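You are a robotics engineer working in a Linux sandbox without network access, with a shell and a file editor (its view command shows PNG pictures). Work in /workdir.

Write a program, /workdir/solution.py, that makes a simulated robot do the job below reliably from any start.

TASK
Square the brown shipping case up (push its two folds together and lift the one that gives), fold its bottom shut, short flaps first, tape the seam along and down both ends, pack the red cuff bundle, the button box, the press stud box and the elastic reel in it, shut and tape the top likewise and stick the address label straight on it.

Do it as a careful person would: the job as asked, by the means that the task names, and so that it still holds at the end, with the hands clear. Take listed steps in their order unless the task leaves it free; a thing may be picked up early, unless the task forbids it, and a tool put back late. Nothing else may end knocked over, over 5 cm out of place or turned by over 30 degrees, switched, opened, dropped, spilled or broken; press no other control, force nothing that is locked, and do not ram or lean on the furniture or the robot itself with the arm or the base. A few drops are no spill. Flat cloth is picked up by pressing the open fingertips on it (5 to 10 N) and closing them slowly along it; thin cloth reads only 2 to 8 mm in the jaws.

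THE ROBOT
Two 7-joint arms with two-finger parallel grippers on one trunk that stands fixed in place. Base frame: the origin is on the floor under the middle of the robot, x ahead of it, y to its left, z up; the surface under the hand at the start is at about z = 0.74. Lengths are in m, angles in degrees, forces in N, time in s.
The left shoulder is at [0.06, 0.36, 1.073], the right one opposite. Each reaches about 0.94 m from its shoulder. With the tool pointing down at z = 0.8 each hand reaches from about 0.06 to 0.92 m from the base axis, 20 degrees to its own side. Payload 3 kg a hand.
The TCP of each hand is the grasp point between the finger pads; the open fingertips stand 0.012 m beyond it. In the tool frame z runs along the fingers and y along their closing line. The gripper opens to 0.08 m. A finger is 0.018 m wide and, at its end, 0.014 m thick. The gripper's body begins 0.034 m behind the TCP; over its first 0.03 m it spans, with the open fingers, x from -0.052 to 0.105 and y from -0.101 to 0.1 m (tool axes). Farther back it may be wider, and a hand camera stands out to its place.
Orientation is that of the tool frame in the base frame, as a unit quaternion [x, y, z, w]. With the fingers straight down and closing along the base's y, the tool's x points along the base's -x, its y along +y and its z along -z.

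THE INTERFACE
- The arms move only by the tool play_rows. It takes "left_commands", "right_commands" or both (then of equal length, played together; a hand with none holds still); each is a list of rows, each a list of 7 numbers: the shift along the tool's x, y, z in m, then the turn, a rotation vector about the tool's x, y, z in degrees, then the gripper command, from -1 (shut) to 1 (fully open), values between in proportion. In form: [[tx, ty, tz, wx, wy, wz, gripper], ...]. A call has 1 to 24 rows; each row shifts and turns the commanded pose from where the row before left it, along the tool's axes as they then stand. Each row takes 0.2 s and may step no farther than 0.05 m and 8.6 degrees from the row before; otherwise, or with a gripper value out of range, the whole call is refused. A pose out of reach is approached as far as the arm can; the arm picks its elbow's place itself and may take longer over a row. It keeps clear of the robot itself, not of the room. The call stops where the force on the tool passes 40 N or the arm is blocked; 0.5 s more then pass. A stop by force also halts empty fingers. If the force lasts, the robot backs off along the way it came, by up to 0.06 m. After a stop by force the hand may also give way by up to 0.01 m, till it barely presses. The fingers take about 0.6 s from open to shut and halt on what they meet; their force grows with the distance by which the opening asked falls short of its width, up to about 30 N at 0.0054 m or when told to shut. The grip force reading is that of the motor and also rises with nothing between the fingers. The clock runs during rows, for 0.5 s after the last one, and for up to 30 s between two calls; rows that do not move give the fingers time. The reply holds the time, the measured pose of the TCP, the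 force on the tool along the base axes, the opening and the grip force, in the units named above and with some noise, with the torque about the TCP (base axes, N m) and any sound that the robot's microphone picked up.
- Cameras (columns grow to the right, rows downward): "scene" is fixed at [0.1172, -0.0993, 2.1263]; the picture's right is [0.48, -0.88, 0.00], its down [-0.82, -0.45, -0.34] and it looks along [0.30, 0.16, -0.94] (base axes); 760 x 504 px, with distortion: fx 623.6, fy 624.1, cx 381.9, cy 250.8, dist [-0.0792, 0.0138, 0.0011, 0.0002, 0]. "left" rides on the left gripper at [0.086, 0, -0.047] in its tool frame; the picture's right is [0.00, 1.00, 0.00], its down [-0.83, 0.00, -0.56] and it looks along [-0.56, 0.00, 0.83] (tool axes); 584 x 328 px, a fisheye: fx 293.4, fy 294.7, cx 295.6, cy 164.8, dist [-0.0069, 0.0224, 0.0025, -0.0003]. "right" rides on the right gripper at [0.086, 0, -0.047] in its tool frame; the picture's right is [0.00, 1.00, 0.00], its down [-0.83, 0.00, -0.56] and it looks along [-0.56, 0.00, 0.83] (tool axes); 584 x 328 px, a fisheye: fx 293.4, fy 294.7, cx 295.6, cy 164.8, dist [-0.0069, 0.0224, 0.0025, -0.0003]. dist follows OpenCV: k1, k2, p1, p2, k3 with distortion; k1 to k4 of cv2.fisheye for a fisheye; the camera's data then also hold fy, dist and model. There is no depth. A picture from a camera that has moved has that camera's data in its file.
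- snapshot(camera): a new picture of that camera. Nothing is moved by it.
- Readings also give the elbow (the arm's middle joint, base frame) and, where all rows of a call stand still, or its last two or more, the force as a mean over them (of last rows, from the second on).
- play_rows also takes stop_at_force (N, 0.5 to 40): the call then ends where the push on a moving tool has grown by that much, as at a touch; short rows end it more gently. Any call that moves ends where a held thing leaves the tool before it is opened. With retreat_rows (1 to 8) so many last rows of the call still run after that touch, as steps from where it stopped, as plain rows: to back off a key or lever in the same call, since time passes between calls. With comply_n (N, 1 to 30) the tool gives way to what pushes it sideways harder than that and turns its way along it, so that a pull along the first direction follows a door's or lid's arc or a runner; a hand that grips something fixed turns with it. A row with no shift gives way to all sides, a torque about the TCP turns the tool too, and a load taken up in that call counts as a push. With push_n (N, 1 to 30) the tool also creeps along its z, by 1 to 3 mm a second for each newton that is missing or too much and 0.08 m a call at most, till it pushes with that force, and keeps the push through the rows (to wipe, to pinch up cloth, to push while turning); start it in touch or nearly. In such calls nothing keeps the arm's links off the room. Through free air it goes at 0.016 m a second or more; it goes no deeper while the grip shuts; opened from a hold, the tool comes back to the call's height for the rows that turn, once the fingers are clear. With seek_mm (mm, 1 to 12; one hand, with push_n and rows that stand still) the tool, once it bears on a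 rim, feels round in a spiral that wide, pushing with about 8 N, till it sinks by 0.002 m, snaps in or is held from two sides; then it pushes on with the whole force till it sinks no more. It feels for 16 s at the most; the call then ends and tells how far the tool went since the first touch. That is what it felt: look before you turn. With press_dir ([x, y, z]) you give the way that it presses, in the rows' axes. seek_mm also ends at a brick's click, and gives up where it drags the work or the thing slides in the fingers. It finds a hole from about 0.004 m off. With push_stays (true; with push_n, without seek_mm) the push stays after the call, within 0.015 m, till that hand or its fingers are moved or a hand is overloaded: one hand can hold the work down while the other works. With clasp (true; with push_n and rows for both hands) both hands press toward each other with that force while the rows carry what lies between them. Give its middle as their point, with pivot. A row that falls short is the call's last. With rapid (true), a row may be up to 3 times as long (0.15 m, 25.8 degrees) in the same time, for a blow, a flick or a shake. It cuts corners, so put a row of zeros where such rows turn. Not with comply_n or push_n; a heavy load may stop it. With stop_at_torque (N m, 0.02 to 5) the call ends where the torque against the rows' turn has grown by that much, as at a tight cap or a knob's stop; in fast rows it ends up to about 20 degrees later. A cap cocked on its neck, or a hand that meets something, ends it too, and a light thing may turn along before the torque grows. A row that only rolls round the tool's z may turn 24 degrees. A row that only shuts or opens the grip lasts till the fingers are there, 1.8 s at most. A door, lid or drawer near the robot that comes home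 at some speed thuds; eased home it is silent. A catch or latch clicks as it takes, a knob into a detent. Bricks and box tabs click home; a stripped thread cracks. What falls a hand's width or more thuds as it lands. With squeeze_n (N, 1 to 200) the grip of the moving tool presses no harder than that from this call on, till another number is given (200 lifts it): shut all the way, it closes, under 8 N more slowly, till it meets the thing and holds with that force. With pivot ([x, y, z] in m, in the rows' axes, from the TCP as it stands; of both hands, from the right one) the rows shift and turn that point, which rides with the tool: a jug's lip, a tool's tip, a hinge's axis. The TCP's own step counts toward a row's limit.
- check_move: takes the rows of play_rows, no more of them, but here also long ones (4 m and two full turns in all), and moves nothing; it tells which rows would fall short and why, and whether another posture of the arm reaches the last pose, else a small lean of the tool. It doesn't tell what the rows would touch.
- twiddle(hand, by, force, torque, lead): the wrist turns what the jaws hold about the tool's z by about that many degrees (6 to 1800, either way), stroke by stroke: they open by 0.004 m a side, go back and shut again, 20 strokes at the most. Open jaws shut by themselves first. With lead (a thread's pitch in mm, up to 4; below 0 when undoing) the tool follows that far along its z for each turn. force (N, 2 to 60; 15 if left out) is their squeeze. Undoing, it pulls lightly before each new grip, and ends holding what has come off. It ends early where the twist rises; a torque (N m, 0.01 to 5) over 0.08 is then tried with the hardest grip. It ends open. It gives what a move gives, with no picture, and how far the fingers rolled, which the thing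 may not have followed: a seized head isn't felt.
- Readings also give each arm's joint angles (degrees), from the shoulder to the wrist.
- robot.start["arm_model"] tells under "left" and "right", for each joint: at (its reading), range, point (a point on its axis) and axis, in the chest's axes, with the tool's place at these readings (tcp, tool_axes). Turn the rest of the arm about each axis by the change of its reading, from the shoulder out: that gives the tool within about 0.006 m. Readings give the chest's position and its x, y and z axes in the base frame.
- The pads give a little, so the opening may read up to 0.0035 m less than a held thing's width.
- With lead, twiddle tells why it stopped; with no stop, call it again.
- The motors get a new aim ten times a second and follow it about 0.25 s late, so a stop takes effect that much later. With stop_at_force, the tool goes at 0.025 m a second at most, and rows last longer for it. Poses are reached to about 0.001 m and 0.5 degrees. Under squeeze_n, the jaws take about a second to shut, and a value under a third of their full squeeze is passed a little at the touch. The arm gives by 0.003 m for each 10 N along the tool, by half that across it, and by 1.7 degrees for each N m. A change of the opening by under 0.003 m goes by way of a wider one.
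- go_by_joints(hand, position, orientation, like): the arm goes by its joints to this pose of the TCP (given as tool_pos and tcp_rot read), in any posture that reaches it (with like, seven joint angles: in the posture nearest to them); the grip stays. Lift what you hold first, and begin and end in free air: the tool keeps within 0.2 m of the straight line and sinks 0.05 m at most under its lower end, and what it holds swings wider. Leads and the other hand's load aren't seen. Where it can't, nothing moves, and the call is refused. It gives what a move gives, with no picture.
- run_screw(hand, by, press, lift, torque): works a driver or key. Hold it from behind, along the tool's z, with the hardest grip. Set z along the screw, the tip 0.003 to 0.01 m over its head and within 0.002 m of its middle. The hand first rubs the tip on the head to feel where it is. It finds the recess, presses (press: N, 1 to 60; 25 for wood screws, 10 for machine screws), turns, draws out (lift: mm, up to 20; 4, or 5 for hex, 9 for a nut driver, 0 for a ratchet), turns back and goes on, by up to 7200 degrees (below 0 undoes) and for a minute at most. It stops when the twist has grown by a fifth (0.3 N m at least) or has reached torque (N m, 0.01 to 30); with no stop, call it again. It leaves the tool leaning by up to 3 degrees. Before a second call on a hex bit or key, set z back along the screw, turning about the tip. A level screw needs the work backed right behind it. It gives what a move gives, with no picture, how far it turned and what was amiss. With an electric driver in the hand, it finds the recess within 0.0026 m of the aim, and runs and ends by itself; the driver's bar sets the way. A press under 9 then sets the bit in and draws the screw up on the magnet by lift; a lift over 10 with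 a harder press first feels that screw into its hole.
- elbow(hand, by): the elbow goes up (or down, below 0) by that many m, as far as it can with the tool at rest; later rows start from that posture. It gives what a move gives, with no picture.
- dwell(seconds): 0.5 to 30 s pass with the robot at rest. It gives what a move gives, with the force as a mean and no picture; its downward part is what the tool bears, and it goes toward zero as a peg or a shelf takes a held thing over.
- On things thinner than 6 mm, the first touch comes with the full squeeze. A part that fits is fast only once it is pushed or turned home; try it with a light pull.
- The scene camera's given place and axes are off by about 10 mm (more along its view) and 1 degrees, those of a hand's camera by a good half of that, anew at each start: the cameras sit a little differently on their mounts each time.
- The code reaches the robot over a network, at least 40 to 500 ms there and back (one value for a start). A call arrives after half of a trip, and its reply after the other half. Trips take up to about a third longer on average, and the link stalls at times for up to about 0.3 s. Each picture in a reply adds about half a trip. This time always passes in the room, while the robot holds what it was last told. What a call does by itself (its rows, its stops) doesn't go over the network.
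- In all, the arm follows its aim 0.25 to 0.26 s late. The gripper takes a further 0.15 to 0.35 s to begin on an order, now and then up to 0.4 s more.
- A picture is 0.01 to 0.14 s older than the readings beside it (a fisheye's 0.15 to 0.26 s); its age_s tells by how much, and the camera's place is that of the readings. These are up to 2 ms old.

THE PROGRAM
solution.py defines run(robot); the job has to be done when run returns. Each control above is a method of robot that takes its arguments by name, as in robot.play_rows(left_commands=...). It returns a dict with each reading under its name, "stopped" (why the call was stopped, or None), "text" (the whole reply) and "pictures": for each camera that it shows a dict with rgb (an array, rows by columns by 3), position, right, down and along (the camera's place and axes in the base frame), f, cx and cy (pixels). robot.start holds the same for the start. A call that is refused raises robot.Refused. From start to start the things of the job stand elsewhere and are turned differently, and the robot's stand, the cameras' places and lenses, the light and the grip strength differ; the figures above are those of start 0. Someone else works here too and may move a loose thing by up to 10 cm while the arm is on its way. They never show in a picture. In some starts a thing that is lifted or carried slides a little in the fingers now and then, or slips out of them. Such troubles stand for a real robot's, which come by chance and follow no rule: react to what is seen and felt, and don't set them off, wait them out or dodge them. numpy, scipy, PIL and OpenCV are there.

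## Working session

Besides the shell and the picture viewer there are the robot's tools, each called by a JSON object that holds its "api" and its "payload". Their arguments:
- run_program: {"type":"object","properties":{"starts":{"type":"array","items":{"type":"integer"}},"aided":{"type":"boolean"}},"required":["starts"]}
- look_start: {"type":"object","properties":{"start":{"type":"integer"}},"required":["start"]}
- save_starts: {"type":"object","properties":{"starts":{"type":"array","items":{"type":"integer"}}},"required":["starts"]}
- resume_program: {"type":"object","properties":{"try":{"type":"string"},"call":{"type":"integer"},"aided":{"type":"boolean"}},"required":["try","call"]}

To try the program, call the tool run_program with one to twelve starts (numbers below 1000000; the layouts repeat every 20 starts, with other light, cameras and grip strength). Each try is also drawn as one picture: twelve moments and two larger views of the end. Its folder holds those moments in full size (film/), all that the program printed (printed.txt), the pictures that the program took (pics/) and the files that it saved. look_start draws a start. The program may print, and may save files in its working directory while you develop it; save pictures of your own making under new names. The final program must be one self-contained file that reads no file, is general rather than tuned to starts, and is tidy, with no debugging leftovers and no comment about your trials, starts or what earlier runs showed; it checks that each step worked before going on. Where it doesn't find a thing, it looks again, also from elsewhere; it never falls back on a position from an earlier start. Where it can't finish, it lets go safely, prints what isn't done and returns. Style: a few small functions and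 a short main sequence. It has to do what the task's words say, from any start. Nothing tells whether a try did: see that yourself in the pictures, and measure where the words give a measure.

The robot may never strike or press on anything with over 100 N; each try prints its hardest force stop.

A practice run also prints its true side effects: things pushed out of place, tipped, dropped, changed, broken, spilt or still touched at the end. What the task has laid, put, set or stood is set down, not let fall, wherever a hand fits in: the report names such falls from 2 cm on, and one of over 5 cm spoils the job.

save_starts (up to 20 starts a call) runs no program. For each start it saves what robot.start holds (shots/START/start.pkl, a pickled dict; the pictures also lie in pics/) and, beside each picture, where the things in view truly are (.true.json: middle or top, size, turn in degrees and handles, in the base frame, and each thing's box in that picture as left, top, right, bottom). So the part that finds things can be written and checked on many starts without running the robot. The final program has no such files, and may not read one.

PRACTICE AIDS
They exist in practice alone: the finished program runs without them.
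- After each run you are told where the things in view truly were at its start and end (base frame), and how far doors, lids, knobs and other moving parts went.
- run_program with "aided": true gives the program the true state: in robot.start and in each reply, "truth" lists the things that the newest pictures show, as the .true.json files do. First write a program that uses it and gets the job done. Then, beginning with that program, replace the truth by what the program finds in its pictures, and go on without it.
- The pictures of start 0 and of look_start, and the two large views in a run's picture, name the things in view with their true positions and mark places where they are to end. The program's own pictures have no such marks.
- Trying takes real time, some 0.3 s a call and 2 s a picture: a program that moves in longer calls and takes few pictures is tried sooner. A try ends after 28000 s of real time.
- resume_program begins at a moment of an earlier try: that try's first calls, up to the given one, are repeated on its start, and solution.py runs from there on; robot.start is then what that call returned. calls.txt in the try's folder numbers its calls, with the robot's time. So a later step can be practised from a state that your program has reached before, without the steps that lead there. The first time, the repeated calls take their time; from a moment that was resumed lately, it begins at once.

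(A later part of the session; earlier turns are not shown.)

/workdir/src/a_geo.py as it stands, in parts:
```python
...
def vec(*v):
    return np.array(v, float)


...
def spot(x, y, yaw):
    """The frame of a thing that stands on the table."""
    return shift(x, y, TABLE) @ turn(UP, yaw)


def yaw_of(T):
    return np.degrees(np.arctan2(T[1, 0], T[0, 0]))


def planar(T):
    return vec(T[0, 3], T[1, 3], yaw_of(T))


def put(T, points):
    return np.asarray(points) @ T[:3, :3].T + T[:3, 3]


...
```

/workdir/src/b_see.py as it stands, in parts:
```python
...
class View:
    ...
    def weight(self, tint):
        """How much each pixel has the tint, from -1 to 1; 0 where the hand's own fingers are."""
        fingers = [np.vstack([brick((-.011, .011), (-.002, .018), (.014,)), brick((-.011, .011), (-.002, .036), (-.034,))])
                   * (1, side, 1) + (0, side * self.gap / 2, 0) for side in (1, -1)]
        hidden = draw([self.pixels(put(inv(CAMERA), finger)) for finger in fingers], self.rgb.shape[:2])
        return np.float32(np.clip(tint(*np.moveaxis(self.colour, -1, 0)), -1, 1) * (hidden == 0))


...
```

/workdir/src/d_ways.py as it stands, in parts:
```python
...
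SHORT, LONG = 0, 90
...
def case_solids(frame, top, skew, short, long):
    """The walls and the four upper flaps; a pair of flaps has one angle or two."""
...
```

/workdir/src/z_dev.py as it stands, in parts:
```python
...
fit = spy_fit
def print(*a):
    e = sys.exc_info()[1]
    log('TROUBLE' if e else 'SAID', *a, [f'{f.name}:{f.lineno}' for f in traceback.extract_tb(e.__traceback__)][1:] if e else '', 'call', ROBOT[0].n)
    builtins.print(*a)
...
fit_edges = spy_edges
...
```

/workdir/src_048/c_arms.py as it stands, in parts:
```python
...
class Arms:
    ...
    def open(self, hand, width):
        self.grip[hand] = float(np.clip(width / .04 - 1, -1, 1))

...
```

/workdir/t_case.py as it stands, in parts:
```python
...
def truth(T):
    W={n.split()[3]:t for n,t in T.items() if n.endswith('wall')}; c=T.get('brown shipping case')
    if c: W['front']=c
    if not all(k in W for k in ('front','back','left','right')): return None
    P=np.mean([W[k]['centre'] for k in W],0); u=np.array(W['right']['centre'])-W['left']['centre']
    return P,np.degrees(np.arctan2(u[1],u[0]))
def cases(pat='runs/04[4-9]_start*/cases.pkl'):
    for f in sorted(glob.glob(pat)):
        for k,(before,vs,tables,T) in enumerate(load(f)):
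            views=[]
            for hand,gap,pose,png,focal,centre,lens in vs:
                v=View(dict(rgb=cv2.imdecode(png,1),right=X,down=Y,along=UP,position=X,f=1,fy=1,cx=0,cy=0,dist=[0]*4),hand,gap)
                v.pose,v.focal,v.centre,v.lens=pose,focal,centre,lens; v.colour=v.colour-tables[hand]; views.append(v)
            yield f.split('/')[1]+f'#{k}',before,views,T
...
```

```bash
cd /workdir && cat src/g_job.py
```

```text
# ---------------------------------------------------------------- squaring up

RIM = np.mgrid[-.11:.261:.037, -.125:.126:.05, .01:.02:.02].reshape(3, -1).T


def opening(flat):
    return joined(at_folds(flat, 0, -.012, .1), at_folds(flat, 0, -.012), at_folds(flat, 52, 0))


def flat_spot(bench, effort, moves):
    """Where the flat case should lie for moves(frame); it stays where it is if that will do."""
    flat = bench.place[FLAT]

    def option(frame):
        distance, angle = apart(frame, flat)
        if put(frame, brick((-.11, .11), (-.05, .05), (0,)))[:, 0].min() > bench.edge:
            return frame, effort * ((distance + angle > 1e-3) + 5 * distance + angle / 50), moves(frame), put(frame, RIM)
    frames = [spot(flat[0, 3] + dx, flat[1, 3] + dy, yaw) for dx in np.arange(-6, 7) * .02 for dy in np.arange(-10, 11) * .02
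              for yaw in (yaw_of(flat), -105, -90, -75)]
    return best_spot(frames, option, (.02, .02, 15), bench.obstacles())


def slide_clear(bench):
    """Drags the flat case to where the hands can get at its folds."""
    arms, press = bench.arms, shift(.075, 0, .022) @ leaning(0)
    goal = flat_spot(bench, 5, lambda frame: [opening(frame)])
    if not np.allclose(goal, bench.place[FLAT], atol=.004):
        arms.open('right', .08)
        arms.park('left')
        arms.swing({'right': [bench.place[FLAT] @ press, goal @ press]})
        arms.go('right', lifted(bench.place[FLAT] @ press, .12))
        flat = bench.confirm(FLAT, 'right')
        arms.go('right', lifted(flat @ press, .02))
        check(arms.go('right', lifted(flat @ press, -.008), stop_at_force=3), 'the flat case is not there')
        arms.go('right', *[arms.aim['right']] * 5, goal @ inv(flat) @ arms.aim['right'], step=.009, swivel=2, push_n=8)
        arms.trust('right')
        arms.by('right', .2 * UP)
        bench.place[FLAT] = refit(arms.look('right'), FLAT, goal)[0]


def look_at_folds(bench, skew):
    """Measures the lying case, and how far its walls have opened."""
    x, tint = fit(bench.arms.look(*HANDS), card, lambda x: case_solids(lying(spot(*x[:3]), x[3]), INVERTED, x[3], 0, 0),
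                  vec(*planar(bench.place[FLAT]), skew), (.004, .004, 2, 4))
    check(tint > .4, 'I cannot make out the case')
    bench.place[FLAT], bench.skew = spot(*x[:3]), x[3]


def open_case(bench):
    """Pushes the two folds together and lifts the right one; between the hands the case is slid to a handy spot."""
    arms = bench.arms
    slide_clear(bench)
    goal = flat_spot(bench, 1.5, lambda frame: [at_folds(frame, 42, 0), {'right': entering(frame, 20)}])
    arms.grip = dict.fromkeys(HANDS, -1.)
    arms.swing(joined(opening(bench.place[FLAT]), at_folds(goal, 52, 0)))
    arms.move(at_folds(bench.place[FLAT], 0, -.012, .14))
    flat = bench.confirm(FLAT, *HANDS)
    arms.move(at_folds(flat, 2, -.012, .03))
    check(not arms.move(at_folds(flat, 2, -.012), stop_at_force=8), 'a fingertip came down on something')
    arms.go('left', *at_folds(flat, 2, 0)['left'], step=.004)
    check(arms.go('right', *at_folds(flat, 2, .02)['right'], step=.003, stop_at_force=4), 'the folds are not where I saw them')
    slack = (inv(flat) @ arms.aim['right'])[0, 3] - (inv(flat) @ at_folds(flat, 2, 0)['right'][0])[0, 3]

    def work(frames, steps, **options):
        arms.move(joined(*[at_folds(frame, angle, squeeze, 0, slack) for frame in frames for angle, squeeze in steps]), **options)
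    work([flat], [(2, .01)], step=.003)
    work([flat], [(7, .01), (12, .008), (22, .004), (32, .002), (42, .001)], step=.006)
    work(blend(flat, goal, count(flat, goal, .007, 1.5)), [(42, .001)], step=.015)
    bench.place[FLAT] = goal
    work([goal], [(52, .0005)], step=.006)
    arms.wait(6)
    work([goal], [(42, 0), (32, 0), (22, -.001), (17, -.012)], step=.006)
    arms.move(at_folds(goal, 17, -.02, .17))
    look_at_folds(bench, 20)
    check(bench.skew > 11, 'the case did not open')


def stand_case(bench):
    """Takes the opened case by a bottom flap and stands it up, bottom upward; the hand keeps holding it."""
    arms, flat, skew = bench.arms, bench.place[FLAT], bench.skew
    swept = skeleton([case_solids(sheared(np.eye(4), a), INVERTED, a, 0, 0)[0] for a in (skew, 45, 75, 105, OVERBENT)])

    def moves(square):
        holds = [sheared(square, a) @ pinching(INVERTED, a, -.04) for a in np.linspace(skew, OVERBENT, 4)]
        pushes = squaring_way(square, skew)
        return [{'right': entering(flat, skew)[:2] + rolling(flat, skew, sheared(square, skew))[::3] + holds},
                {'left': pushes[:3] + pushes[7::3]}]
    bench.case = flat
    goal = sheared(bench.spot_for(moves, (-105, -90, -75, -60), swept), skew)
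    entry, way = entering(flat, skew), rolling(flat, skew, goal)
    arms.open('right', .05)
    arms.park('left')
    arms.swing({'right': entry + way})
    arms.go('right', *entry[:2], step=.03)
    arms.go('right', *entry[2:], step=.01)
    check(.0015 < arms.jaws('right', 0) < .012, 'the fingers missed the flap')
    arms.go('right', *way[1:], step=.015, swivel=4)
    check(arms.gap('right') > .0015, 'the case slipped from the fingers')
    check(arms.by('right', -.03 * UP, step=.004, stop_at_force=5), 'the case did not come to stand')
    arms.by('right', -.002 * UP)
    bench.case = goal
    bench.done_with(FLAT)


def raise_case(bench):
    """Opens the flat case, unless an earlier attempt has left it open, and stands it up."""
    if bench.skew > 11:
        bench.arms.swing(at_folds(bench.place[FLAT], 17, -.02, .17))
        look_at_folds(bench, bench.skew)
    if bench.skew <= 11:
        open_case(bench)
    stand_case(bench)


def square_case(bench):
    """Bends the walls' creases well past square, since card springs back."""
    arms, square, skew = bench.arms, bench.case @ inv(sheared(np.eye(4), bench.skew)), bench.skew
    if arms.gap('right') > .012 or arms.aim['right'][2, 3] > HIGH - .05:
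        arms.park('left')
        bench.pinch('right', bench.case @ pinching(INVERTED, skew, -.04), [])
    hold, way = arms.aim['right'], squaring_way(square, skew)

    def holding_at(angles):
        return [shift(.075 * (cosd(a) - cosd(skew)) * square[:3, 0]) @ hold for a in angles]
    arms.open('left', 0)
    arms.swing({'left': way})
    arms.go('left', *way[:3], step=.025)
    bench.case, bench.skew = square, 75
    arms.move({'left': way[3:], 'right': holding_at(np.linspace(skew, OVERBENT, 14))}, step=.007)
    arms.wait(5)
    arms.move({'left': [squaring(square, a) for a in (120, 100, 90)], 'right': holding_at((120, 100, 90))}, step=.008)
    arms.go('left', squaring(square, 90, .03), step=.01)
    arms.by('left', -.03 * square[:3, 0] + .15 * UP)
    arms.by('right', .012 * UP, step=.004, still=5)
    arms.by('right', -.03 * UP, step=.004, stop_at_force=3)
    bench.skew = 92
    bench.unpinch('right')
    bench.find_case()
    check(abs(bench.skew - 90) < 15, 'the case is not square')


# ---------------------------------------------------------------- flaps

FOLDS = {SHORT: (145, 83, 30), LONG: (92, 45, 15)}


def make_room_for_flaps(bench):
    top = bench.top
    parts = [(pair, sparse(way)) for pair in (LONG, SHORT)
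             for way in (fold_way(top, pair, -82 if top == UPRIGHT else -68, *FOLDS[pair][:2]), spread_way(top, pair, 0, -115))]

    def moves(frame):
        stow = [{'left': [lifted(frame @ stowing(item), .17), frame @ stowing(item)]} for item in ITEMS if top == UPRIGHT]
        return [joined(viewing(frame, pair, top), paired(frame, pair, way)) for pair, way in parts] + stow
    bench.settle(moves, range(-90, 90, 15), case_solids(np.eye(4), top, 90, -110, -115))


def hold_flaps(arms, seconds):
    """Bent flaps are held for a while, so that their creases set."""
    arms.wait(seconds)
    check(min(np.linalg.norm(arms.force(hand)) for hand in HANDS) > 1.8, 'a flap slipped from under the fingers')


def spread(bench, pair, angle, seconds):
    """Bends two opposite flaps outward."""
    arms, top = bench.arms, bench.top
    arms.grip = dict.fromkeys(HANDS, -1.)
    bench.find_case(pair, lambda frame: paired(frame, pair, sparse(spread_way(top, pair, 0, angle))))
    over, down, out, back = (paired(bench.case, pair, part) for part in spread_way(top, pair, bench.flaps[pair], angle))
    arms.move(over, step=.035)
    arms.move(down, step=.015)
    arms.move(out, step=.008)
    bench.flaps[pair] = .56 * angle
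    hold_flaps(arms, seconds)
    arms.move(back, step=.015)


def fold(bench, pair):
    """Folds two opposite flaps in. The short ones go well past level; the long ones creep past their edges."""
    arms, top, (last, rest, seconds) = bench.arms, bench.top, FOLDS[pair]

    def way():
        return fold_way(top, pair, min(bench.flaps[pair] - 10, -12), last, rest)
    arms.grip = dict.fromkeys(HANDS, -1. if pair == SHORT else 1.)
    bench.find_case(pair, lambda frame: paired(frame, pair, sparse(way())))
    check(pair == SHORT or bench.flaps[SHORT] > 77, 'the short flaps have sprung back')
    down, up, tipping, inward, back = (paired(bench.case, pair, part) for part in way())
    arms.move(down, step=.025)
    arms.move(up, step=.007)
    bench.flaps[pair] = -15
    arms.move(tipping, step=.005 if pair == SHORT else .0007)
    arms.move(inward, step=.005)
    bench.flaps[pair] = rest
    hold_flaps(arms, seconds)
    arms.move(back, step=.01)


def fold_shut(bench):
    """Short flaps first; the long ones are spread to let the hands in."""
    if bench.flaps[LONG] > -45:
        make_room_for_flaps(bench)
        spread(bench, LONG, -105, 1)
    fold(bench, SHORT)
    fold(bench, LONG)


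def open_top(bench):
    make_room_for_flaps(bench)
    spread(bench, LONG, -118, 15)
    spread(bench, SHORT, -112, 2)
    bench.find_case()
    check(max(bench.flaps.values()) < -50, 'the flaps are in the way')
    bench.arms.park('right')


def turn_over(bench):
    """Rolls the case end over end between the hands."""
    arms = bench.arms

    def way(frame):
        return joined(flipping(frame, [0], .088, .03), flipping(frame, range(0, 181, 30), .18, 0), flipping(frame, [180], .09, .03))
    bench.settle(lambda frame: [joined(viewing(frame, LONG, INVERTED), way(frame))], range(-45, 46, 15), bench.outline())
    bench.find_case(LONG, way)
    case = bench.case
    bench.clasp(flipping(case, [0], .2, .03), flipping(case, [0], .088, .018), flipping(case, [0], .088, -.0055))
    arms.move(joined(flipping(case, range(0, 181, 10), .18, -.0055), flipping(case, [180], .105, -.0055)), step=.015, swivel=5)
    arms.move(flipping(case, [180], .0905, -.0055), step=.003)
    bench.top, bench.flaps = UPRIGHT, {SHORT: 0, LONG: 0}
    arms.move(flipping(case, [180], .0905, .02), step=.005)
    arms.move(flipping(case, [180], .3, .06))
    bench.find_case()


# ---------------------------------------------------------------- taping

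def tape(bench):
    """Fetches the gun, tapes the seam along and down both ends, and puts the gun back."""
    arms, top = bench.arms, bench.top

    def carry(frame):
        grip = bench.place[GUN] @ GUN_ROLLER @ gun_grip()
        high = lifted(grip, top + .27)
        return [grip, high, *[frame @ T @ gun_grip() for T in taping(top)], high]

    def moves(frame):
        (ahead, rim), way = (frame @ T for T in holding(top)), carry(frame)
        return [{'right': way[1:]}, {'left': [ahead, ahead, rim, rim, rim], 'right': way[3:8]}]
    bench.settle(moves, range(-195, -89, 15), bench.outline())
    bench.find_case()
    check(bench.flaps[LONG] > 25, 'the long flaps have sprung back')
    arms.park('left')
    arms.open('right', .052)
    arms.swing({'right': carry(bench.case)})
    for height in (.2, .08):
        arms.go('right', lifted(carry(bench.case)[0], height))
        bench.confirm(GUN, 'right')
    grip, high, entry, ready, *_ = carry(bench.case)
    bench.gun_home = grip if bench.gun_home is None else bench.gun_home
    arms.go('right', lifted(grip, .025), step=.02)
    arms.go('right', grip, step=.005)
    check(abs(arms.jaws('right', 0) - .022) < .003, 'the fingers missed the handle of the tape gun')
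    try:
        arms.by('right', .03 * UP, step=.005)
        arms.go('right', high, step=.03)
        arms.go('right', entry, ready, step=.03, swivel=5)
        run = Taping(bench)
        run.first_end()
        run.seam()
        bench.flaps = {SHORT: 90, LONG: 90}
        run.last_end()
    finally:
        put_gun_back(bench, high)
    bench.gun_home = None


def put_gun_back(bench, high):
    arms = bench.arms
    arms.rise('left')
    if arms.gap('right') < .01:
        bench.forget(GUN)
        raise Trouble('the tape gun slipped from the fingers')
    arms.by('right', max(0, high[2, 3] - arms.aim['right'][2, 3]) * UP, step=.03)
    arms.go('right', high, lifted(bench.gun_home, .04), step=.035, swivel=6)
    arms.go('right', lifted(bench.gun_home, -.006), step=.004, stop_at_force=3)
    arms.jaws('right', .052)
    arms.by('right', .1 * UP)
    bench.place[GUN] = bench.gun_home @ inv(GUN_ROLLER @ gun_grip())


class Taping:
    """The gun's run over the case, while the left hand holds that down. Tape is heard ripping off the roll wherever
    the roller presses it on. The roller would hook on the case's edges, so it passes them in the air."""

    def __init__(self, bench):
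        self.arms, self.case, self.top, self.again = bench.arms, bench.case, bench.top, bench.flaps[LONG] == 90
        self.ahead, self.rim = (self.case @ T for T in holding(self.top))

    def grip(self, *place, twist=0):
        return self.case @ gun_on(self.top, *place) @ gun_grip(twist)

    def roll(self, *places, twist=0, step=.005):
        """Takes the gun through these places; gives what was heard."""
        self.arms.heard = []
        self.arms.go('right', *[self.grip(*place, twist=twist) for place in places], step=step, swivel=2.5)
        return self.arms.heard

    def land(self, place, direction, force):
        """Presses the roller on; gives how far off the surface it then ought to be."""
        went, felt = self.arms.press('right', self.grip(*place, .001), direction, force, .018)
        check(felt > 3, 'the roller did not meet the case')
        return .001 - went

    def hold(self, pose):
        self.arms.go('left', lifted(pose, .06 if pose is self.ahead else .015))
        check(self.arms.press('left', lifted(pose, -.003 * (pose is self.ahead)), -UP, 20, .012)[1] > 10, 'the case is not under my hand')

    def first_end(self):
        """The hand twists the handle in its jaws, which press the roller on like a spring."""
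        self.arms.open('left', .08)
        self.arms.swing({'left': [self.ahead, self.rim]})
        self.hold(self.ahead)
        low, twists = (0, FIRST_LEAN, -TAIL, -.002), (0, 1.5, 3, 5, 8, 12, 17, 22, 27)
        twist = next((t for t in twists if 'rip' in self.roll(low, twist=t) or self.again and t > 5), None)
        check(twist is not None, 'the tape did not start')
        self.roll(low, twist=twist + 1)
        self.roll((0, FIRST_LEAN, -.01, -.002), twist=twist + 4)
        self.roll((0, FIRST_LEAN, -.01, .004))

    def seam(self):
        self.roll(*[(slope, TOP_LEAN, 0, .007) for slope in (20, 55)], (90, TOP_LEAN, -.1, .006), step=.008)
        off = self.land((90, TOP_LEAN, -.1), -UP, 8)
        heard = self.roll((90, TOP_LEAN, -.04, off))
        self.arms.by('left', .03 * UP, step=.008)
        self.arms.go('left', shift(.03 * self.case[:3, 0] - .1 * self.case[:3, 1]) @ lifted(self.ahead, .05), lifted(self.rim, .06))
        self.hold(self.rim)
        heard = heard + self.roll((90, TOP_LEAN, .102, off))
        self.roll((90, TOP_LEAN, .104, off + .009))
        check(heard.count('rip') > 4 or self.again, 'the tape did not run along the seam')

    def last_end(self):
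        """Rolls down the wall, then tips the gun and presses till its blade cuts the tape."""
        self.roll(*[(slope, np.interp(slope, [95, 180], [20, LAST_LEAN]), 0, .008) for slope in (95, 115, 135, 160, 180)],
                  (180, LAST_LEAN, .015, .007), step=.009)
        off = self.land((180, LAST_LEAN, .015), -self.case[:3, 0], 5.5)
        down = 'rip' in self.roll((180, LAST_LEAN, TAIL + .005, off))
        self.roll((180, 50, TAIL + .005, off + .001), step=.009)
        for k in range(6):
            if 'snap' in self.roll((180, CUT_LEAN + 1 - .8 * k, TAIL + .005, off - .003 * k), step=.006):
                break
        self.roll((180, CUT_LEAN, TAIL, .025), step=.009)
        self.arms.go('right', self.case @ taping(self.top)[-1] @ gun_grip(), step=.03, swivel=5)
        check(down or self.again, 'the tape did not go down the end')


# ---------------------------------------------------------------- packing and labelling

def pack(bench, item):
    if item not in bench.sought:
        return
    arms, (width, *_) = bench.arms, ITEMS[item]
    drop = bench.case @ stowing(item)

    def grip(yaw):
        return bench.place[item] @ turn(UP, yaw) @ picking(item)
    others = [ConvexHull(put(bench.place[thing], solid)).equations for thing, solid in BULK if thing in bench.place and thing not in (item, TRAY)]
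    yaw = best([(yaw, 0, [{'left': [grip(yaw)]}], NOTHING) for yaw in range(0, 360, 30 if item is REEL else 180)], others)[0]
    check(yaw is not None, f'I cannot reach the {item.name}')
    arms.open('left', width + .016)
    arms.swing({'left': [grip(yaw)]})
    arms.go('left', lifted(grip(yaw), .08))
    bench.confirm(item, 'left')
    hold = grip(yaw)
    arms.go('left', lifted(hold, .035), step=.02)
    bench.forget(item)
    check(not arms.go('left', hold, step=.006, stop_at_force=5), 'the fingers came down on something')
    check(.03 < arms.jaws('left', 0) < width + .012, f'the fingers missed the {item.name}')
    arms.go('left', lifted(hold, .2), step=.025)
    arms.swing({'left': [lifted(drop, .17), drop]})
    held = arms.gap('left')
    check(held > .03, f'the {item.name} slipped from the fingers')
    bench.done_with(item)
    try:
        arms.go('left', lifted(drop, .1), step=.035)
        arms.go('left', lifted(drop, .03), step=.012)
    finally:
        arms.by('left', (drop[2, 3] - .008 - arms.aim['left'][2, 3]) * UP, step=.004, stop_at_force=3)
        arms.jaws('left', held + .007)
        arms.by('left', .17 * UP, step=.025)


def label(bench):
    """The right hand lays the label on one top flap; the left presses it on while the right lets go."""
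    arms = bench.arms

    def target(frame):
        return frame @ shift(0, .037, UPRIGHT)

    def fetch(frame):
        nip, out = (bench.place[LABEL] @ nipping(x, z, 45) for x, z in ((-.057, .075), (-.073, .093)))
        return [lifted(nip @ shift(0, 0, -.07), .05), nip @ shift(0, 0, -.045), nip, out, lifted(out, .17), *[target(frame) @ T for T in laying()]]

    def moves(frame):
        return [{'right': fetch(frame)[4:]}, {'left': [lifted(target(frame) @ on_top(.03, 0, 45), up) for up in (.2, 0)]}]
    bench.settle(moves, range(15, 136, 15), bench.outline())
    bench.find_case()
    arms.park('left')
    arms.open('right', .03)
    arms.swing({'right': fetch(bench.case)})
    for k in (0, 1):
        arms.go('right', fetch(bench.case)[k], step=.03)
        bench.confirm(LABEL, 'right')
    _, before, nip, out, high, over, *lay = fetch(bench.case)
    arms.go('right', before, nip, step=.008)
    arms.jaws('right', 0)
    arms.go('right', out, step=.004)
    check(arms.gap('right') > .0002, 'the fingers missed the address label')
    arms.go('right', high, step=.015)
    arms.go('right', over, step=.025, swivel=5)
    arms.go('right', *lay, step=.006, swivel=3)
    press_label(arms, target(bench.case))
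    inspect_label(bench, target(bench.case))


def press_label(arms, place):
    arms.open('left', .03)
    arms.swing({'left': [place @ on_top(.03, 0, 45)]})
    for x in (.038, .002, -.038):
        arms.go('left', place @ on_top(x, .03, 45), step=.03)
        arms.press('left', place @ on_top(x, .001, 45), -UP, 9, .009)
        if x == .002:
            arms.jaws('right', .008)
            arms.by('right', -.04 * place[:3, 0], step=.004)
            arms.by('right', -.08 * place[:3, 0] + .1 * UP)
        arms.by('left', .03 * UP, step=.01)


def inspect_label(bench, place):
    bench.arms.swing(viewing(shift(bench.case[:3, 3]), LONG, UPRIGHT))
    x, tint = fit(bench.arms.look(*HANDS), white, lambda x: [put(lifted(spot(*x), UPRIGHT - LABEL.height), LABEL.solids[0])],
                  planar(place), (.004, .004, 4))
    check(tint > .1 and abs(x[2] - yaw_of(place)) < 8, 'the address label does not lie straight on the case')


# ---------------------------------------------------------------- the job

STEPS = [('open the case and stand it up', raise_case), ('square the case', square_case),
         ('fold the bottom shut', fold_shut), ('tape the bottom', tape), ('turn the case over', turn_over), ('open the top', open_top),
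         *[('pack the ' + item.name, pack, item) for item in ITEMS],
         ('fold the top shut', fold_shut), ('tape the top', tape), ('stick the address label on', label)]


def recover(bench):
    """Frees the hands and looks afresh at the case."""
    bench.let_go()
    if FLAT in bench.sought:
        bench.forget(FLAT)
    else:
        bench.find_case()
    bench.arms.park(*HANDS)


def attempt(bench, name, step, *arguments):
    """Tries a step up to three times; true if it worked."""
    for again in range(3):
        try:
            if again:
                recover(bench)
            bench.survey()
            step(bench, *arguments)
            return True
        except (Trouble, bench.arms.robot.Refused) as trouble:
            print(f'Trying to {name}: {trouble}')
    return False


def run(robot):
    bench = Bench(Arms(robot))
    left = list(itertools.dropwhile(lambda step: attempt(bench, *step), STEPS))
    with contextlib.suppress(Trouble, robot.Refused):
        bench.let_go()
        bench.arms.park(*HANDS)
    print('Not done: ' + ', '.join(name for name, *_ in left) if left else 'The case is packed, taped and labelled.')
```

```bash
cd /workdir && cat t_case.py; cat mk; cat show; ls runs | tail -30; cat runs/050_start73/log.txt | cut -c1-220
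```

```text
import sys,pickle,glob
exec(''.join(open(f).read() for f in sorted(glob.glob('/workdir/src/[a-g]*.py'))))
np.set_printoptions(precision=1,suppress=True,linewidth=170)
def load(f):
    o=open(f,'rb'); L=[]
    while True:
        try: L.append(pickle.load(o))
        except EOFError: return L
def truth(T):
    W={n.split()[3]:t for n,t in T.items() if n.endswith('wall')}; c=T.get('brown shipping case')
    if c: W['front']=c
    if not all(k in W for k in ('front','back','left','right')): return None
    P=np.mean([W[k]['centre'] for k in W],0); u=np.array(W['right']['centre'])-W['left']['centre']
    return P,np.degrees(np.arctan2(u[1],u[0]))
def cases(pat='runs/04[4-9]_start*/cases.pkl'):
    for f in sorted(glob.glob(pat)):
        for k,(before,vs,tables,T) in enumerate(load(f)):
            views=[]
            for hand,gap,pose,png,focal,centre,lens in vs:
                v=View(dict(rgb=cv2.imdecode(png,1),right=X,down=Y,along=UP,position=X,f=1,fy=1,cx=0,cy=0,dist=[0]*4),hand,gap)
                v.pose,v.focal,v.centre,v.lens=pose,focal,centre,lens; v.colour=v.colour-tables[hand]; views.append(v)
            yield f.split('/')[1]+f'#{k}',before,views,T
def overlay(v,solids,img=None,col=(0,255,0)):
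    img=v.rgb.copy() if img is None else img
    for s in solids:
        for i in range(len(s)):
            for j in range(i):
                if len(s)==8 and bin(i^j).count('1')==1:
                    p=v.pixels(put(inv(v.pose),np.linspace(s[i],s[j],8))); cv2.polylines(img,[np.int32(p*16)],False,col,1,cv2.LINE_AA,4)
    return img
if __name__=='__main__':
    for name,before,views,T in cases():
        t=truth(T); print(name,planar(before[0]).round(3).tolist(),before[1:],t and (t[0].round(4).tolist(),round(t[1],1)),{n.split('case ')[-1]:x['now'] for n,x in T.items() if 'now' in x and abs(x['now'])>3})
#!/usr/bin/env python3
"""./mk [final] | ./mk [last=N] [from=RUN:step] [add=file]"""
import sys,glob,pickle,base64,ast
o=dict(a.split('=',1) if '=' in a else (a,1) for a in sys.argv[1:])
s=''.join(open(f).read() for f in sorted(glob.glob('/workdir/src/*.py')) if 'final' not in o or 'z_dev' not in f)
if 'last' in o: s+=f"LAST = {o['last']}\n"
if 'from' in o:
    r,k=o['from'].split(':'); f=open(f'/workdir/runs/{r}/states.pkl','rb')
    while True:
        S=pickle.load(f)
        if S['k']==int(k): break
    s+=f"RESUME = {base64.b64encode(pickle.dumps(S))!r}\n"; print('resume',r,'call',S['n'])
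if 'peek' in o: s+=f"PEEK = {o['peek'].split(',')}\n"
if 'add' in o: s+=open(o['add']).read()
ast.parse(s); open('/workdir/solution.py','w').write(s); print(len(s.split('\n')),'lines')
#!/bin/bash
# show RUN a b [width]
awk -v a=$2 -v b=$3 '($1+0>=a && $1+0<=b)' /workdir/runs/$1/trace.txt | sed -e 's/<<lambda>:[0-9]*//' -e 's/stopped in row \([0-9]*\) ([a-z]* hand): the force on the tool changed.*/touch@\1/' -e 's/<[a-z_]*:[0-9]* \([lr]\) \[/ \1 [/' -e 's/  */ /g' -e 's/0\././g' | cut -c1-${4:-150}
045_start43
045_start47
045_start53
045_start55
046_start47
047_start40
047_start42
047_start47
047_start55
048_start40
048_start42
048_start45
048_start47
048_start49
048_start53
048_start55
048_start58
049_start42
050_start60
050_start62
050_start64
050_start65
050_start67
050_start69
050_start70
050_start71
050_start72
050_start73
050_start75
050_start78
#0 open the case and stand it up (call 0, t 0)
  best of 777: [   0.5639   -0.0026 -105.    ] -1 cpu 1
  best of 24: [   0.5739   -0.0126 -105.    ] 0 cpu 0
  best of 27: [   0.5739   -0.0176 -105.    ] 0 cpu 0
  best of 27: [   0.5739   -0.0226 -105.    ] 2 cpu 0
  refit shipping case tint 0.99 [ 0.0042 -0.0034 -0.    ]
  refit shipping case tint 0.99 [-0.0108 -0.0108 14.5   ]
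  best of 672: [   0.5662   -0.0494 -105.    ] 12 cpu 1
  refit shipping case tint 0.98 [-0.0032 -0.     -0.375 ]
    fit look_at_folds [   0.564   -0.051 -106.125   16.75 ] 0.98
  best of 250: [   0.614    -0.0572 -105.    ] 11 cpu 1
#1 square the case (call 58, t 116)
    fit measure [   0.615   -0.051 -105.25    92.   ] 0.90
    edges [89. -2.  0. -1.  0.] 0.56
  case [   0.6152   -0.0481 -105.25  ] skew 89 flaps -1 -0 moved 9 err [-2.2695 -0.9426] -0.3 |  lw=88.2
#2 fold the bottom shut (call 76, t 153)
  best of 732: [ 0.614  -0.0572 45.    ] 11 cpu 2
  best of 16: ('right', 180, 180, 180) 15 cpu 0
    fit measure [ 0.612 -0.06  44.375 88.625] 0.95
    edges [86. -0. -2.  1. -1.] 0.53
  case [ 0.6104 -0.0582 44.25  ] skew 86 flaps -1 0 moved 4 err [0.4153 2.0385] -0.8 |  baw=93.1
    fit measure [ 0.61  -0.058 44.75  86.375] 0.72
    edges [ 88.   1.  -2. -58. -54.] 0.51
  case [ 0.6089 -0.0562 44.25  ] skew 88 flaps -1 -56 moved 3 err [2.9038 1.0104] 0.2 |  fbof=-56.5 babof=-56.1 rw=87.6
    fit measure [ 0.61  -0.056 44.25  88.25 ] 0.81
    edges [ 89.  85.  86. -58. -55.] 0.62
  case [ 0.6116 -0.0562 44.5   ] skew 89 flaps 86 -57 moved 3 err [ 0.621  -0.2598] -0.5 |  babof=-56 fbof=-56.4 rbof=86.2 lbof=83.1 baw=91.2
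#3 tape the bottom (call 120, t 297)
  best of 492: [   0.614     0.0628 -180.    ] 6 cpu 3
    fit measure [ 0.61  -0.058 44.375 88.625] 0.94
    edges [90. 85. 90. 45. 47.] 0.60
  case [ 0.6081 -0.0561 44.625 ] skew 90 flaps 88 46 moved 4 err [-1.0716  1.6724] -0.4 |  fbof=45.7 babof=47.7 rbof=86.7 lbof=86.7 baw=90.1
    fit measure [   0.613    0.064 -179.875   89.75 ] 0.96
    edges [90. 84. 83. 46. 45.] 0.66
  case [   0.6146    0.0641 -180.    ] skew 90 flaps 84 45 moved 1 err [ 0.9375 -1.0625] 0.0 |  fbof=44.6 babof=46.5 rbof=86.5 lbof=86.7 baw=90
  refit tape gun tint 1.00 [0.001  0.0014 0.375 ]
  refit tape gun tint 0.98 [ 0.0026  0.0006 -0.5   ]
    roll [ 0.     6.    -0.05  -0.002] 0 [] call 161
    roll [ 0.     6.    -0.05  -0.002] 1.5 ['rip'] call 162
    roll [ 0.     6.    -0.05  -0.002] 2.5 [] call 163
    roll [ 0.     6.    -0.01  -0.002] 5.5 ['rip'] call 164
    roll [ 0.     6.    -0.01   0.004]  [] call 165
    roll [90.     7.    -0.1    0.006]  [] call 166
    roll [90.     7.    -0.04  -0.005]  ['rip', 'rip'] call 171
    roll [90.     7.     0.102 -0.005]  ['rip', 'rip', 'rip', 'rip', 'rip'] call 181
    roll [90.     7.     0.104  0.004]  [] call 182
    roll [180.     78.      0.015   0.007]  [] call 184
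    roll [180.     78.      0.055  -0.008]  ['rip'] call 192
    roll [180.     50.      0.055  -0.007]  [] call 193
    roll [180.     43.      0.055  -0.008]  [] call 194
    roll [180.     42.2     0.055  -0.011]  ['snap'] call 195
    roll [180.     42.      0.05    0.025]  [] call 196
  end view 210
  no end view a pose was out of reach
#4 turn the case over (call 214, t 467)
  best of 422: [  0.614  -0.096 -30.   ] 10 cpu 1
    fit measure [   0.614    0.064 -179.875   89.938] 0.96
    edges [90. 90. 90. 90. 90.] 0.45
  case [   0.6147    0.0648 -179.875 ] skew 90 flaps 90 90 moved 1 err [ 1.3107 -0.8154] 0.1 |  babof=90.1 fbof=90.2 rbof=89.9 lbof=89.9 baw=90.2
    fit measure [  0.618  -0.096 -30.125  89.562] 0.97
    edges [90. 90. 90. 90. 90.] 0.46
  case [  0.6152  -0.0957 -30.125 ] skew 90 flaps 90 90 moved 1 err [-0.624   0.5773] -0.1 |  babof=90.1 fbof=90.2 rbof=89.9 lbof=89.9 baw=90.2
    fit measure [  0.614  -0.094 -30.25   89.562] 0.96
    edges [91. -1.  0. -0.  0.] 0.53
  case [  0.6125  -0.0948 -30.125 ] skew 91 flaps -0 0 moved 3 err [-0.959  -0.3397] -0.1 |  baw=90.1 fbof=90.2
#5 open the top (call 246, t 532)
  best of 732: [ 0.614 -0.056 45.   ] 10 cpu 4
  best of 16: ('right', 180, 180, 0) 13 cpu 0
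    fit measure [ 0.616 -0.055 44.5   91.062] 0.96
    edges [90.  1. -3.  0. -1.] 0.53
  case [ 0.6153 -0.0526 45.75  ] skew 90 flaps -1 -0 moved 4 err [1.6152 1.8352] 0.8 |  baw=90.1 babof=89.9 fbof=90.1
    fit measure [ 0.618 -0.053 45.5   89.562] 0.66
    edges [ 90.  -1.  -2. -70. -63.] 0.53
  case [ 0.6143 -0.0521 45.75  ] skew 90 flaps -1 -67 moved 1 err [0.1918 1.1466] 0.8 |  ftf=-69.5 batf=-69.6 lw=89.9 lbof=89.8 rbof=89.8
    fit measure [ 0.587 -0.107 56.75  89.75 ] 0.52
    edges [ 92. -77. -78. -73. -68.] 0.36
    fit measure [ 0.572 -0.102 48.875 91.625] 0.36
    edges [ 90. -49. -67. -70. -69.] 0.35
  case [ 0.5715 -0.0959 45.75  ] skew 90 flaps -58 -69 moved 61 err [-58.6401   0.8118] -0.2 |  ftf=-69.3 ltf=-62.4 rtf=-62 batf=-69.4 lw=89.8 fbof=90 rbof=89.7
#6 pack the red cuff bundle (call 288, t 631)
  best of 2: 180 -7 cpu 0
  refit red cuff bundle tint 0.65 [-0.0025 -0.001  -1.    ]
#7 pack the button box (call 303, t 657)
  best of 2: 180 2 cpu 0
  refit button box tint -0.24 [-0.0011 -0.0019  1.    ]
#8 pack the press stud box (call 319, t 686)
  best of 2: 180 16 cpu 0
  refit press stud box tint 0.04 [-0.0008 -0.0007  1.375 ]
#9 pack the elastic reel (call 335, t 712)
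  best of 12: 330 16 cpu 0
  refit elastic reel tint 0.70 [-0.0006 -0.0004 -1.25  ]
#10 fold the top shut (call 351, t 742)
    fit measure [ 0.56 -0.11 46.25 90.5 ] 0.22
    edges [ 89. -32. -51. -65. -62.] 0.41
    fit measure [ 0.569 -0.102 46.375 90.5  ] 0.14
    edges [ 90. -59. -63. -66. -63.] 0.62
    fit measure [ 0.557 -0.114 46.625 90.5  ] 0.20
    edges [ 92. -45. -40. -66. -63.] 0.39
    fit measure [ 0.558 -0.111 46.75  90.5  ] 0.19
    edges [ 90. -60. -63. -67. -64.] 0.61
    fit measure [ 0.552 -0.121 48.625 90.5  ] 0.18
    edges [ 90. -45. -47. -65. -63.] 0.40
  case [ 0.5484 -0.1156 46.875 ] skew 90 flaps -58 -69 moved 30 err [-34.3531   1.4783] -0.1 |  ltf=-62.1 rtf=-61.1 ftf=-68.9 batf=-68.8 lw=89.8 rbof=89.7 lbof=89.7
TROUBLE Trying to fold the top shut: I cannot make out the case ['fold_shut:1245', 'fold:1227', 'spy_find:1585', 'find_case:936'] call 377
    fit measure [ 0.54  -0.137 53.375 90.5  ] 0.23
    edges [ 95. -42. -46. -72. -68.] 0.38
    fit measure [ 0.541 -0.136 53.875 90.5  ] 0.25
    edges [ 94. -55. -43. -70. -68.] 0.37
    fit measure [ 0.543 -0.127 49.375 90.5  ] 0.22
    edges [ 97. -46. -55. -74. -69.] 0.36
    fit measure [ 0.535 -0.142 49.5   90.5  ] 0.24
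    edges [ 91. -63. -41. -71. -68.] 0.41
    fit measure [ 0.546 -0.124 49.    90.5  ] 0.22
    edges [ 92. -74. -70. -71. -68.] 0.37
  case [ 0.5472 -0.1184 47.875 ] skew 90 flaps -58 -69 moved 3 err [-37.2465   1.1183] 0.9 |  ftf=-68.9 ltf=-62.1 rtf=-61.1 batf=-68.8 lw=89.8 fbof=90 rbof=89.7
TROUBLE Trying to fold the top shut: I cannot make out the case ['recover:1500', 'spy_find:1585', 'find_case:936'] call 402
    fit measure [ 0.542 -0.136 54.    90.5  ] 0.25
    edges [ 95. -43. -46. -72. -68.] 0.38
    fit measure [ 0.546 -0.125 49.5   90.5  ] 0.26
    edges [ 96. -68. -56. -74. -68.] 0.36
    fit measure [ 0.54  -0.136 53.375 90.5  ] 0.25
    edges [ 97. -49. -43. -76. -68.] 0.37
    fit measure [ 0.534 -0.142 49.625 90.5  ] 0.22
    edges [ 92. -63. -40. -70. -67.] 0.41
    fit measure [ 0.538 -0.134 50.    90.5  ] 0.20
    edges [ 95. -48. -58. -71. -68.] 0.37
  case [ 0.5342 -0.1325 47.625 ] skew 90 flaps -58 -69 moved 19 err [-56.4476   1.0395] 0.6 |  ftf=-68.9 ltf=-62.1 rtf=-61.1 batf=-68.8 lw=89.8 fbof=90 rbof=89.7
TROUBLE Trying to fold the top shut: I cannot make out the case ['recover:1500', 'spy_find:1585', 'find_case:936'] call 427
SAID Not done: fold the top shut, tape the top, stick the address label on  call 429
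end 429 823.8 grip 19.6 20.5
```

```bash
cd /workdir && cat > t_c73.py <<'E'
from t_case import *
C=list(cases('runs/050_start73/cases.pkl'))
print(len(C))
ims=[]
for k in (10,11,12):
    name,before,views,T=C[k]; print(name,planar(before[0]),before[1:])
    P,yaw=truth(T) or (None,None)
    print(P,yaw)
    for v in views:
        w=v.weight(card)
        ims.append(np.hstack([v.rgb[...,::-1],cv2.cvtColor(np.uint8((w+1)*127),cv2.COLOR_GRAY2BGR)]))
cv2.imwrite('/tmp/m.png',np.vstack(ims[2:]))
E
python t_c73.py
```

```text
15
050_start73#10 [ 0.6 -0.1 45.8] (0.1046, np.float64(89.5625), {0: np.float64(-1.3125), 90: -66.08000000000001})
[ 0.6 -0.1  0.8] 45.54221516494637
050_start73#11 [ 0.6 -0.1 45.8] (0.1046, np.float64(89.75), {0: -62.720000000000006, 90: np.float64(-66.64250000000001)})
[ 0.6 -0.1  0.8] 45.36262667396253
050_start73#12 [ 0.6 -0.1 45.8] (0.1046, np.float64(90.5), {0: np.float64(-58.0325), 90: np.float64(-69.45500000000001)})
[ 0.6 -0.1  0.8] 46.98738420180141
```

View /tmp/m.png

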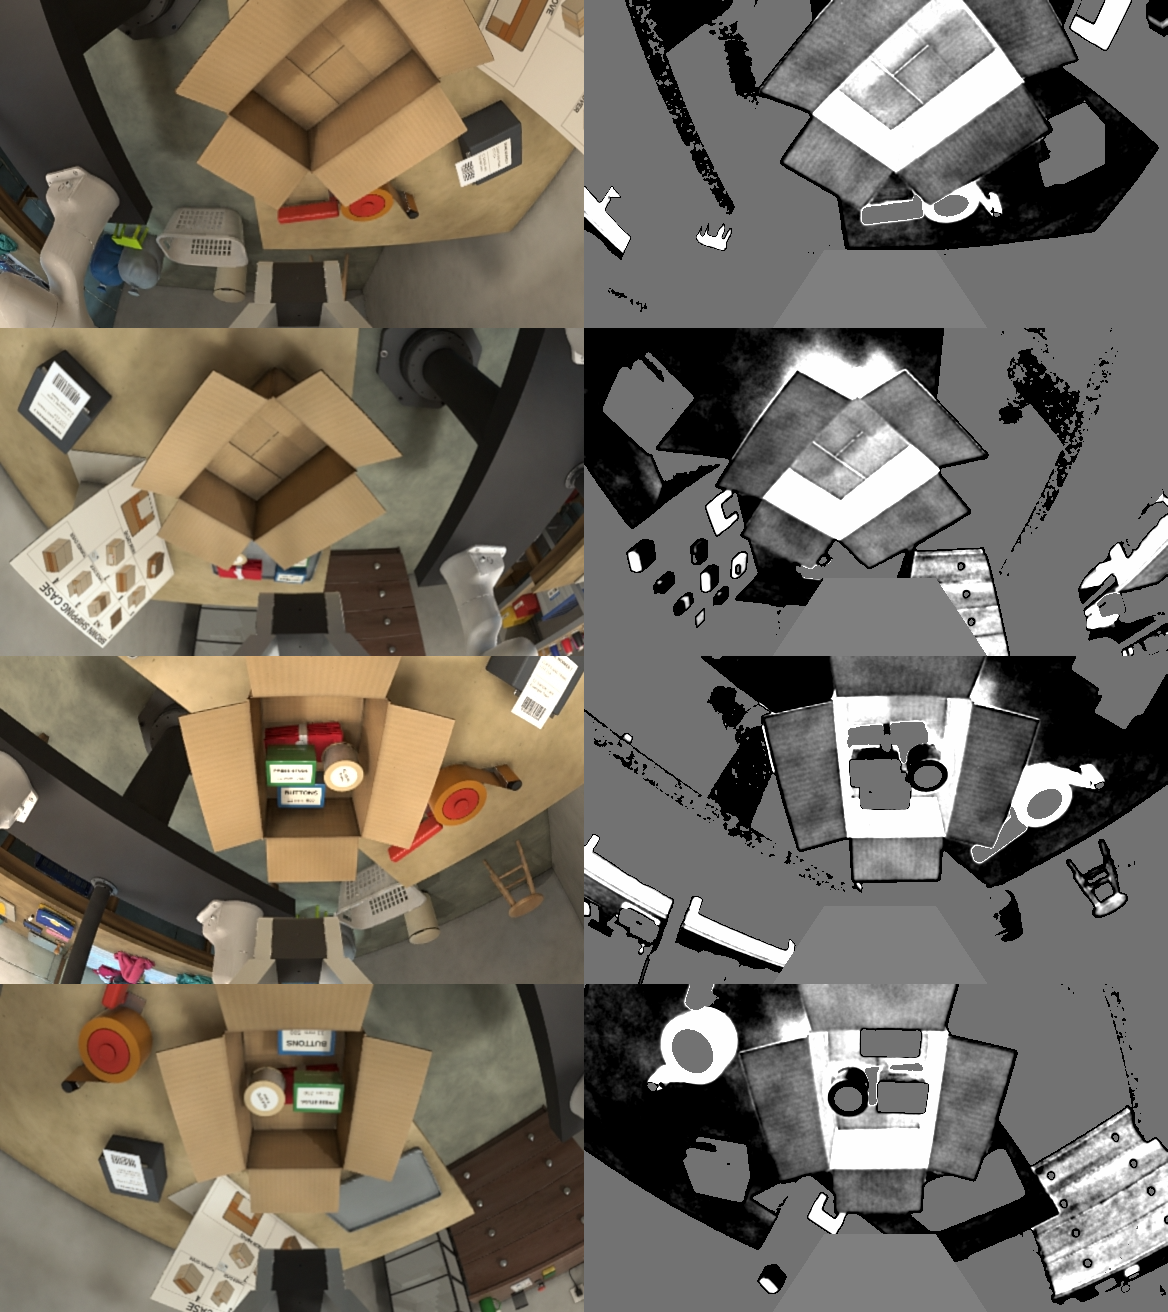

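```bash
cd /workdir && nproc && cat > t_c2.py <<'E'
from t_case import *
import time, multiprocessing as mp
cv2.setNumThreads(1)
def truth2(T):
    W={n.split()[3]:t for n,t in T.items() if n.endswith('wall')}; c=T.get('brown shipping case')
    if c: W['front']=c
    for a,b in (('front','back'),('left','right')):
        if a in W and b in W: return (np.array(W[a]['centre'])+W[b]['centre'])/2
def one(f):
    out=[]
    for name,before,views,T in cases(f):
        P=truth2(T)
        if P is None: continue
        case,top,skew,flaps=before; taped=flaps[LONG]==90
        def edges(x0):
            return fit_edges(views,lambda x:case_solids(spot(*x[:3]),top,x[3],x[4:6],x[6:]),vec(*x0,*np.repeat([flaps[SHORT],flaps[LONG]],2)),(.004,.004,2,3,*[.1 if taped else 6]*4))
        t=time.time(); a,sa=edges(vec(*planar(case),skew)); t=time.time()-t
        xc,tint=fit(views,card,lambda x:case_solids(spot(*x[:3]),top,x[3],flaps[SHORT],flaps[LONG]),vec(*planar(case),skew),(.01,.01,4,12*(abs(skew-90)>15)),.08)
        b,sb=edges(xc)
        W=[]
        for d in ((.06,0),(-.06,0),(0,.05),(0,-.05),(.025,0),(0,.025)):
            w,sw=edges(vec(*put(case,(*d,0))[:2],yaw_of(case),skew)); W.append((np.hypot(*(w[:2]-P[:2])),sw))
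        e=lambda x:np.hypot(*(x[:2]-P[:2]))*1000
        wrong=max([s for d,s in W if d>.008],default=0)
        out.append(f'{name} top {top:.2f} fl {flaps[SHORT]:.0f} {flaps[LONG]:.0f} prior {e(planar(case)):.0f} -> {e(a):.1f} {sa:.2f} | col {e(xc):.0f} t{tint:.2f} -> {e(b):.1f} {sb:.2f} | wrong {wrong:.2f} conv {sum(d<.008 for d,s in W)} {t:.1f}s')
    return out
if __name__=='__main__':
    with mp.Pool(8) as p:
        for o in p.map(one,sorted(glob.glob('runs/050_start*/cases.pkl'))): print('\n'.join(o))
E
time python t_c2.py > /tmp/c2.txt; wc -l /tmp/c2.txt; python - <<'E'
import re,numpy as np
R=[]
for l in open('/tmp/c2.txt'):
    m=re.findall(r'-?\d+\.?\d*',l.split(' top ')[1]); R.append([float(x) for x in m])
    r=R[-1]
    if r[4]>4.5 or r[8]>4.5 or r[10]>max(r[5],r[9])-.06: print(l.strip())
R=np.array(R)
import collections
G=collections.defaultdict(list)
for r in R: G[(r[0],round(r[1]/45),round(r[2]/45))].append(r)
for k,v in G.items():
    v=np.array(v); print(k,len(v),'right min/med',np.maximum(v[:,5],v[:,9]).min(),np.median(v[:,5]),'wrong max/med',v[:,10].max(),np.median(v[:,10]),'tint min',v[:,7].min(),'err',np.median(v[:,4]),np.median(v[:,8]))
E
```

```text
2
0 /tmp/c2.txtmultiprocessing.pool.RemoteTraceback: 
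"""
Traceback (most recent call last):
  File "/workdir/t_c2.py", line 17, in one
    t=time.time(); a,sa=edges(vec(*planar(case),skew)); t=time.time()-t
                        ~~~~~^^^^^^^^^^^^^^^^^^^^^^^^^
  File "/workdir/t_c2.py", line 16, in edges
    return fit_edges(views,lambda x:case_solids(spot(*x[:3]),top,x[3],x[4:6],x[6:]),vec(*x0,*np.repeat([flaps[SHORT],flaps[LONG]],2)),(.004,.004,2,3,*[.1 if taped else 6]*4))
  File "<string>", line 340, in fit_edges
  File "<string>", line 260, in climb
  File "<string>", line 336, in match
  File "<string>", line 336, in <genexpr>
  File "<string>", line 121, in sample
cv2.error: OpenCV(4.12.0) /io/opencv/modules/imgproc/src/imgwarp.cpp:1703: error: (-215:Assertion failed) !_map1.empty() in function 'remap'

"""

The above exception was the direct cause of the following exception:

Traceback (most recent call last):
  File "/workdir/t_c2.py", line 29, in <module>
    for o in p.map(one,sorted(glob.glob('runs/050_start*/cases.pkl'))): print('\n'.join(o))
             ~~~~~^^^^^^^^^^^^^^^^^^^^^^^^^^^^^^^^^^^^^^^^^^^^^^^^^^^^
cv2.error: OpenCV(4.12.0) /io/opencv/modules/imgproc/src/imgwarp.cpp:1703: error: (-215:Assertion failed) !_map1.empty() in function 'remap'


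real	8m4.397s
user	15m14.951s
sys	0m25.531s
```

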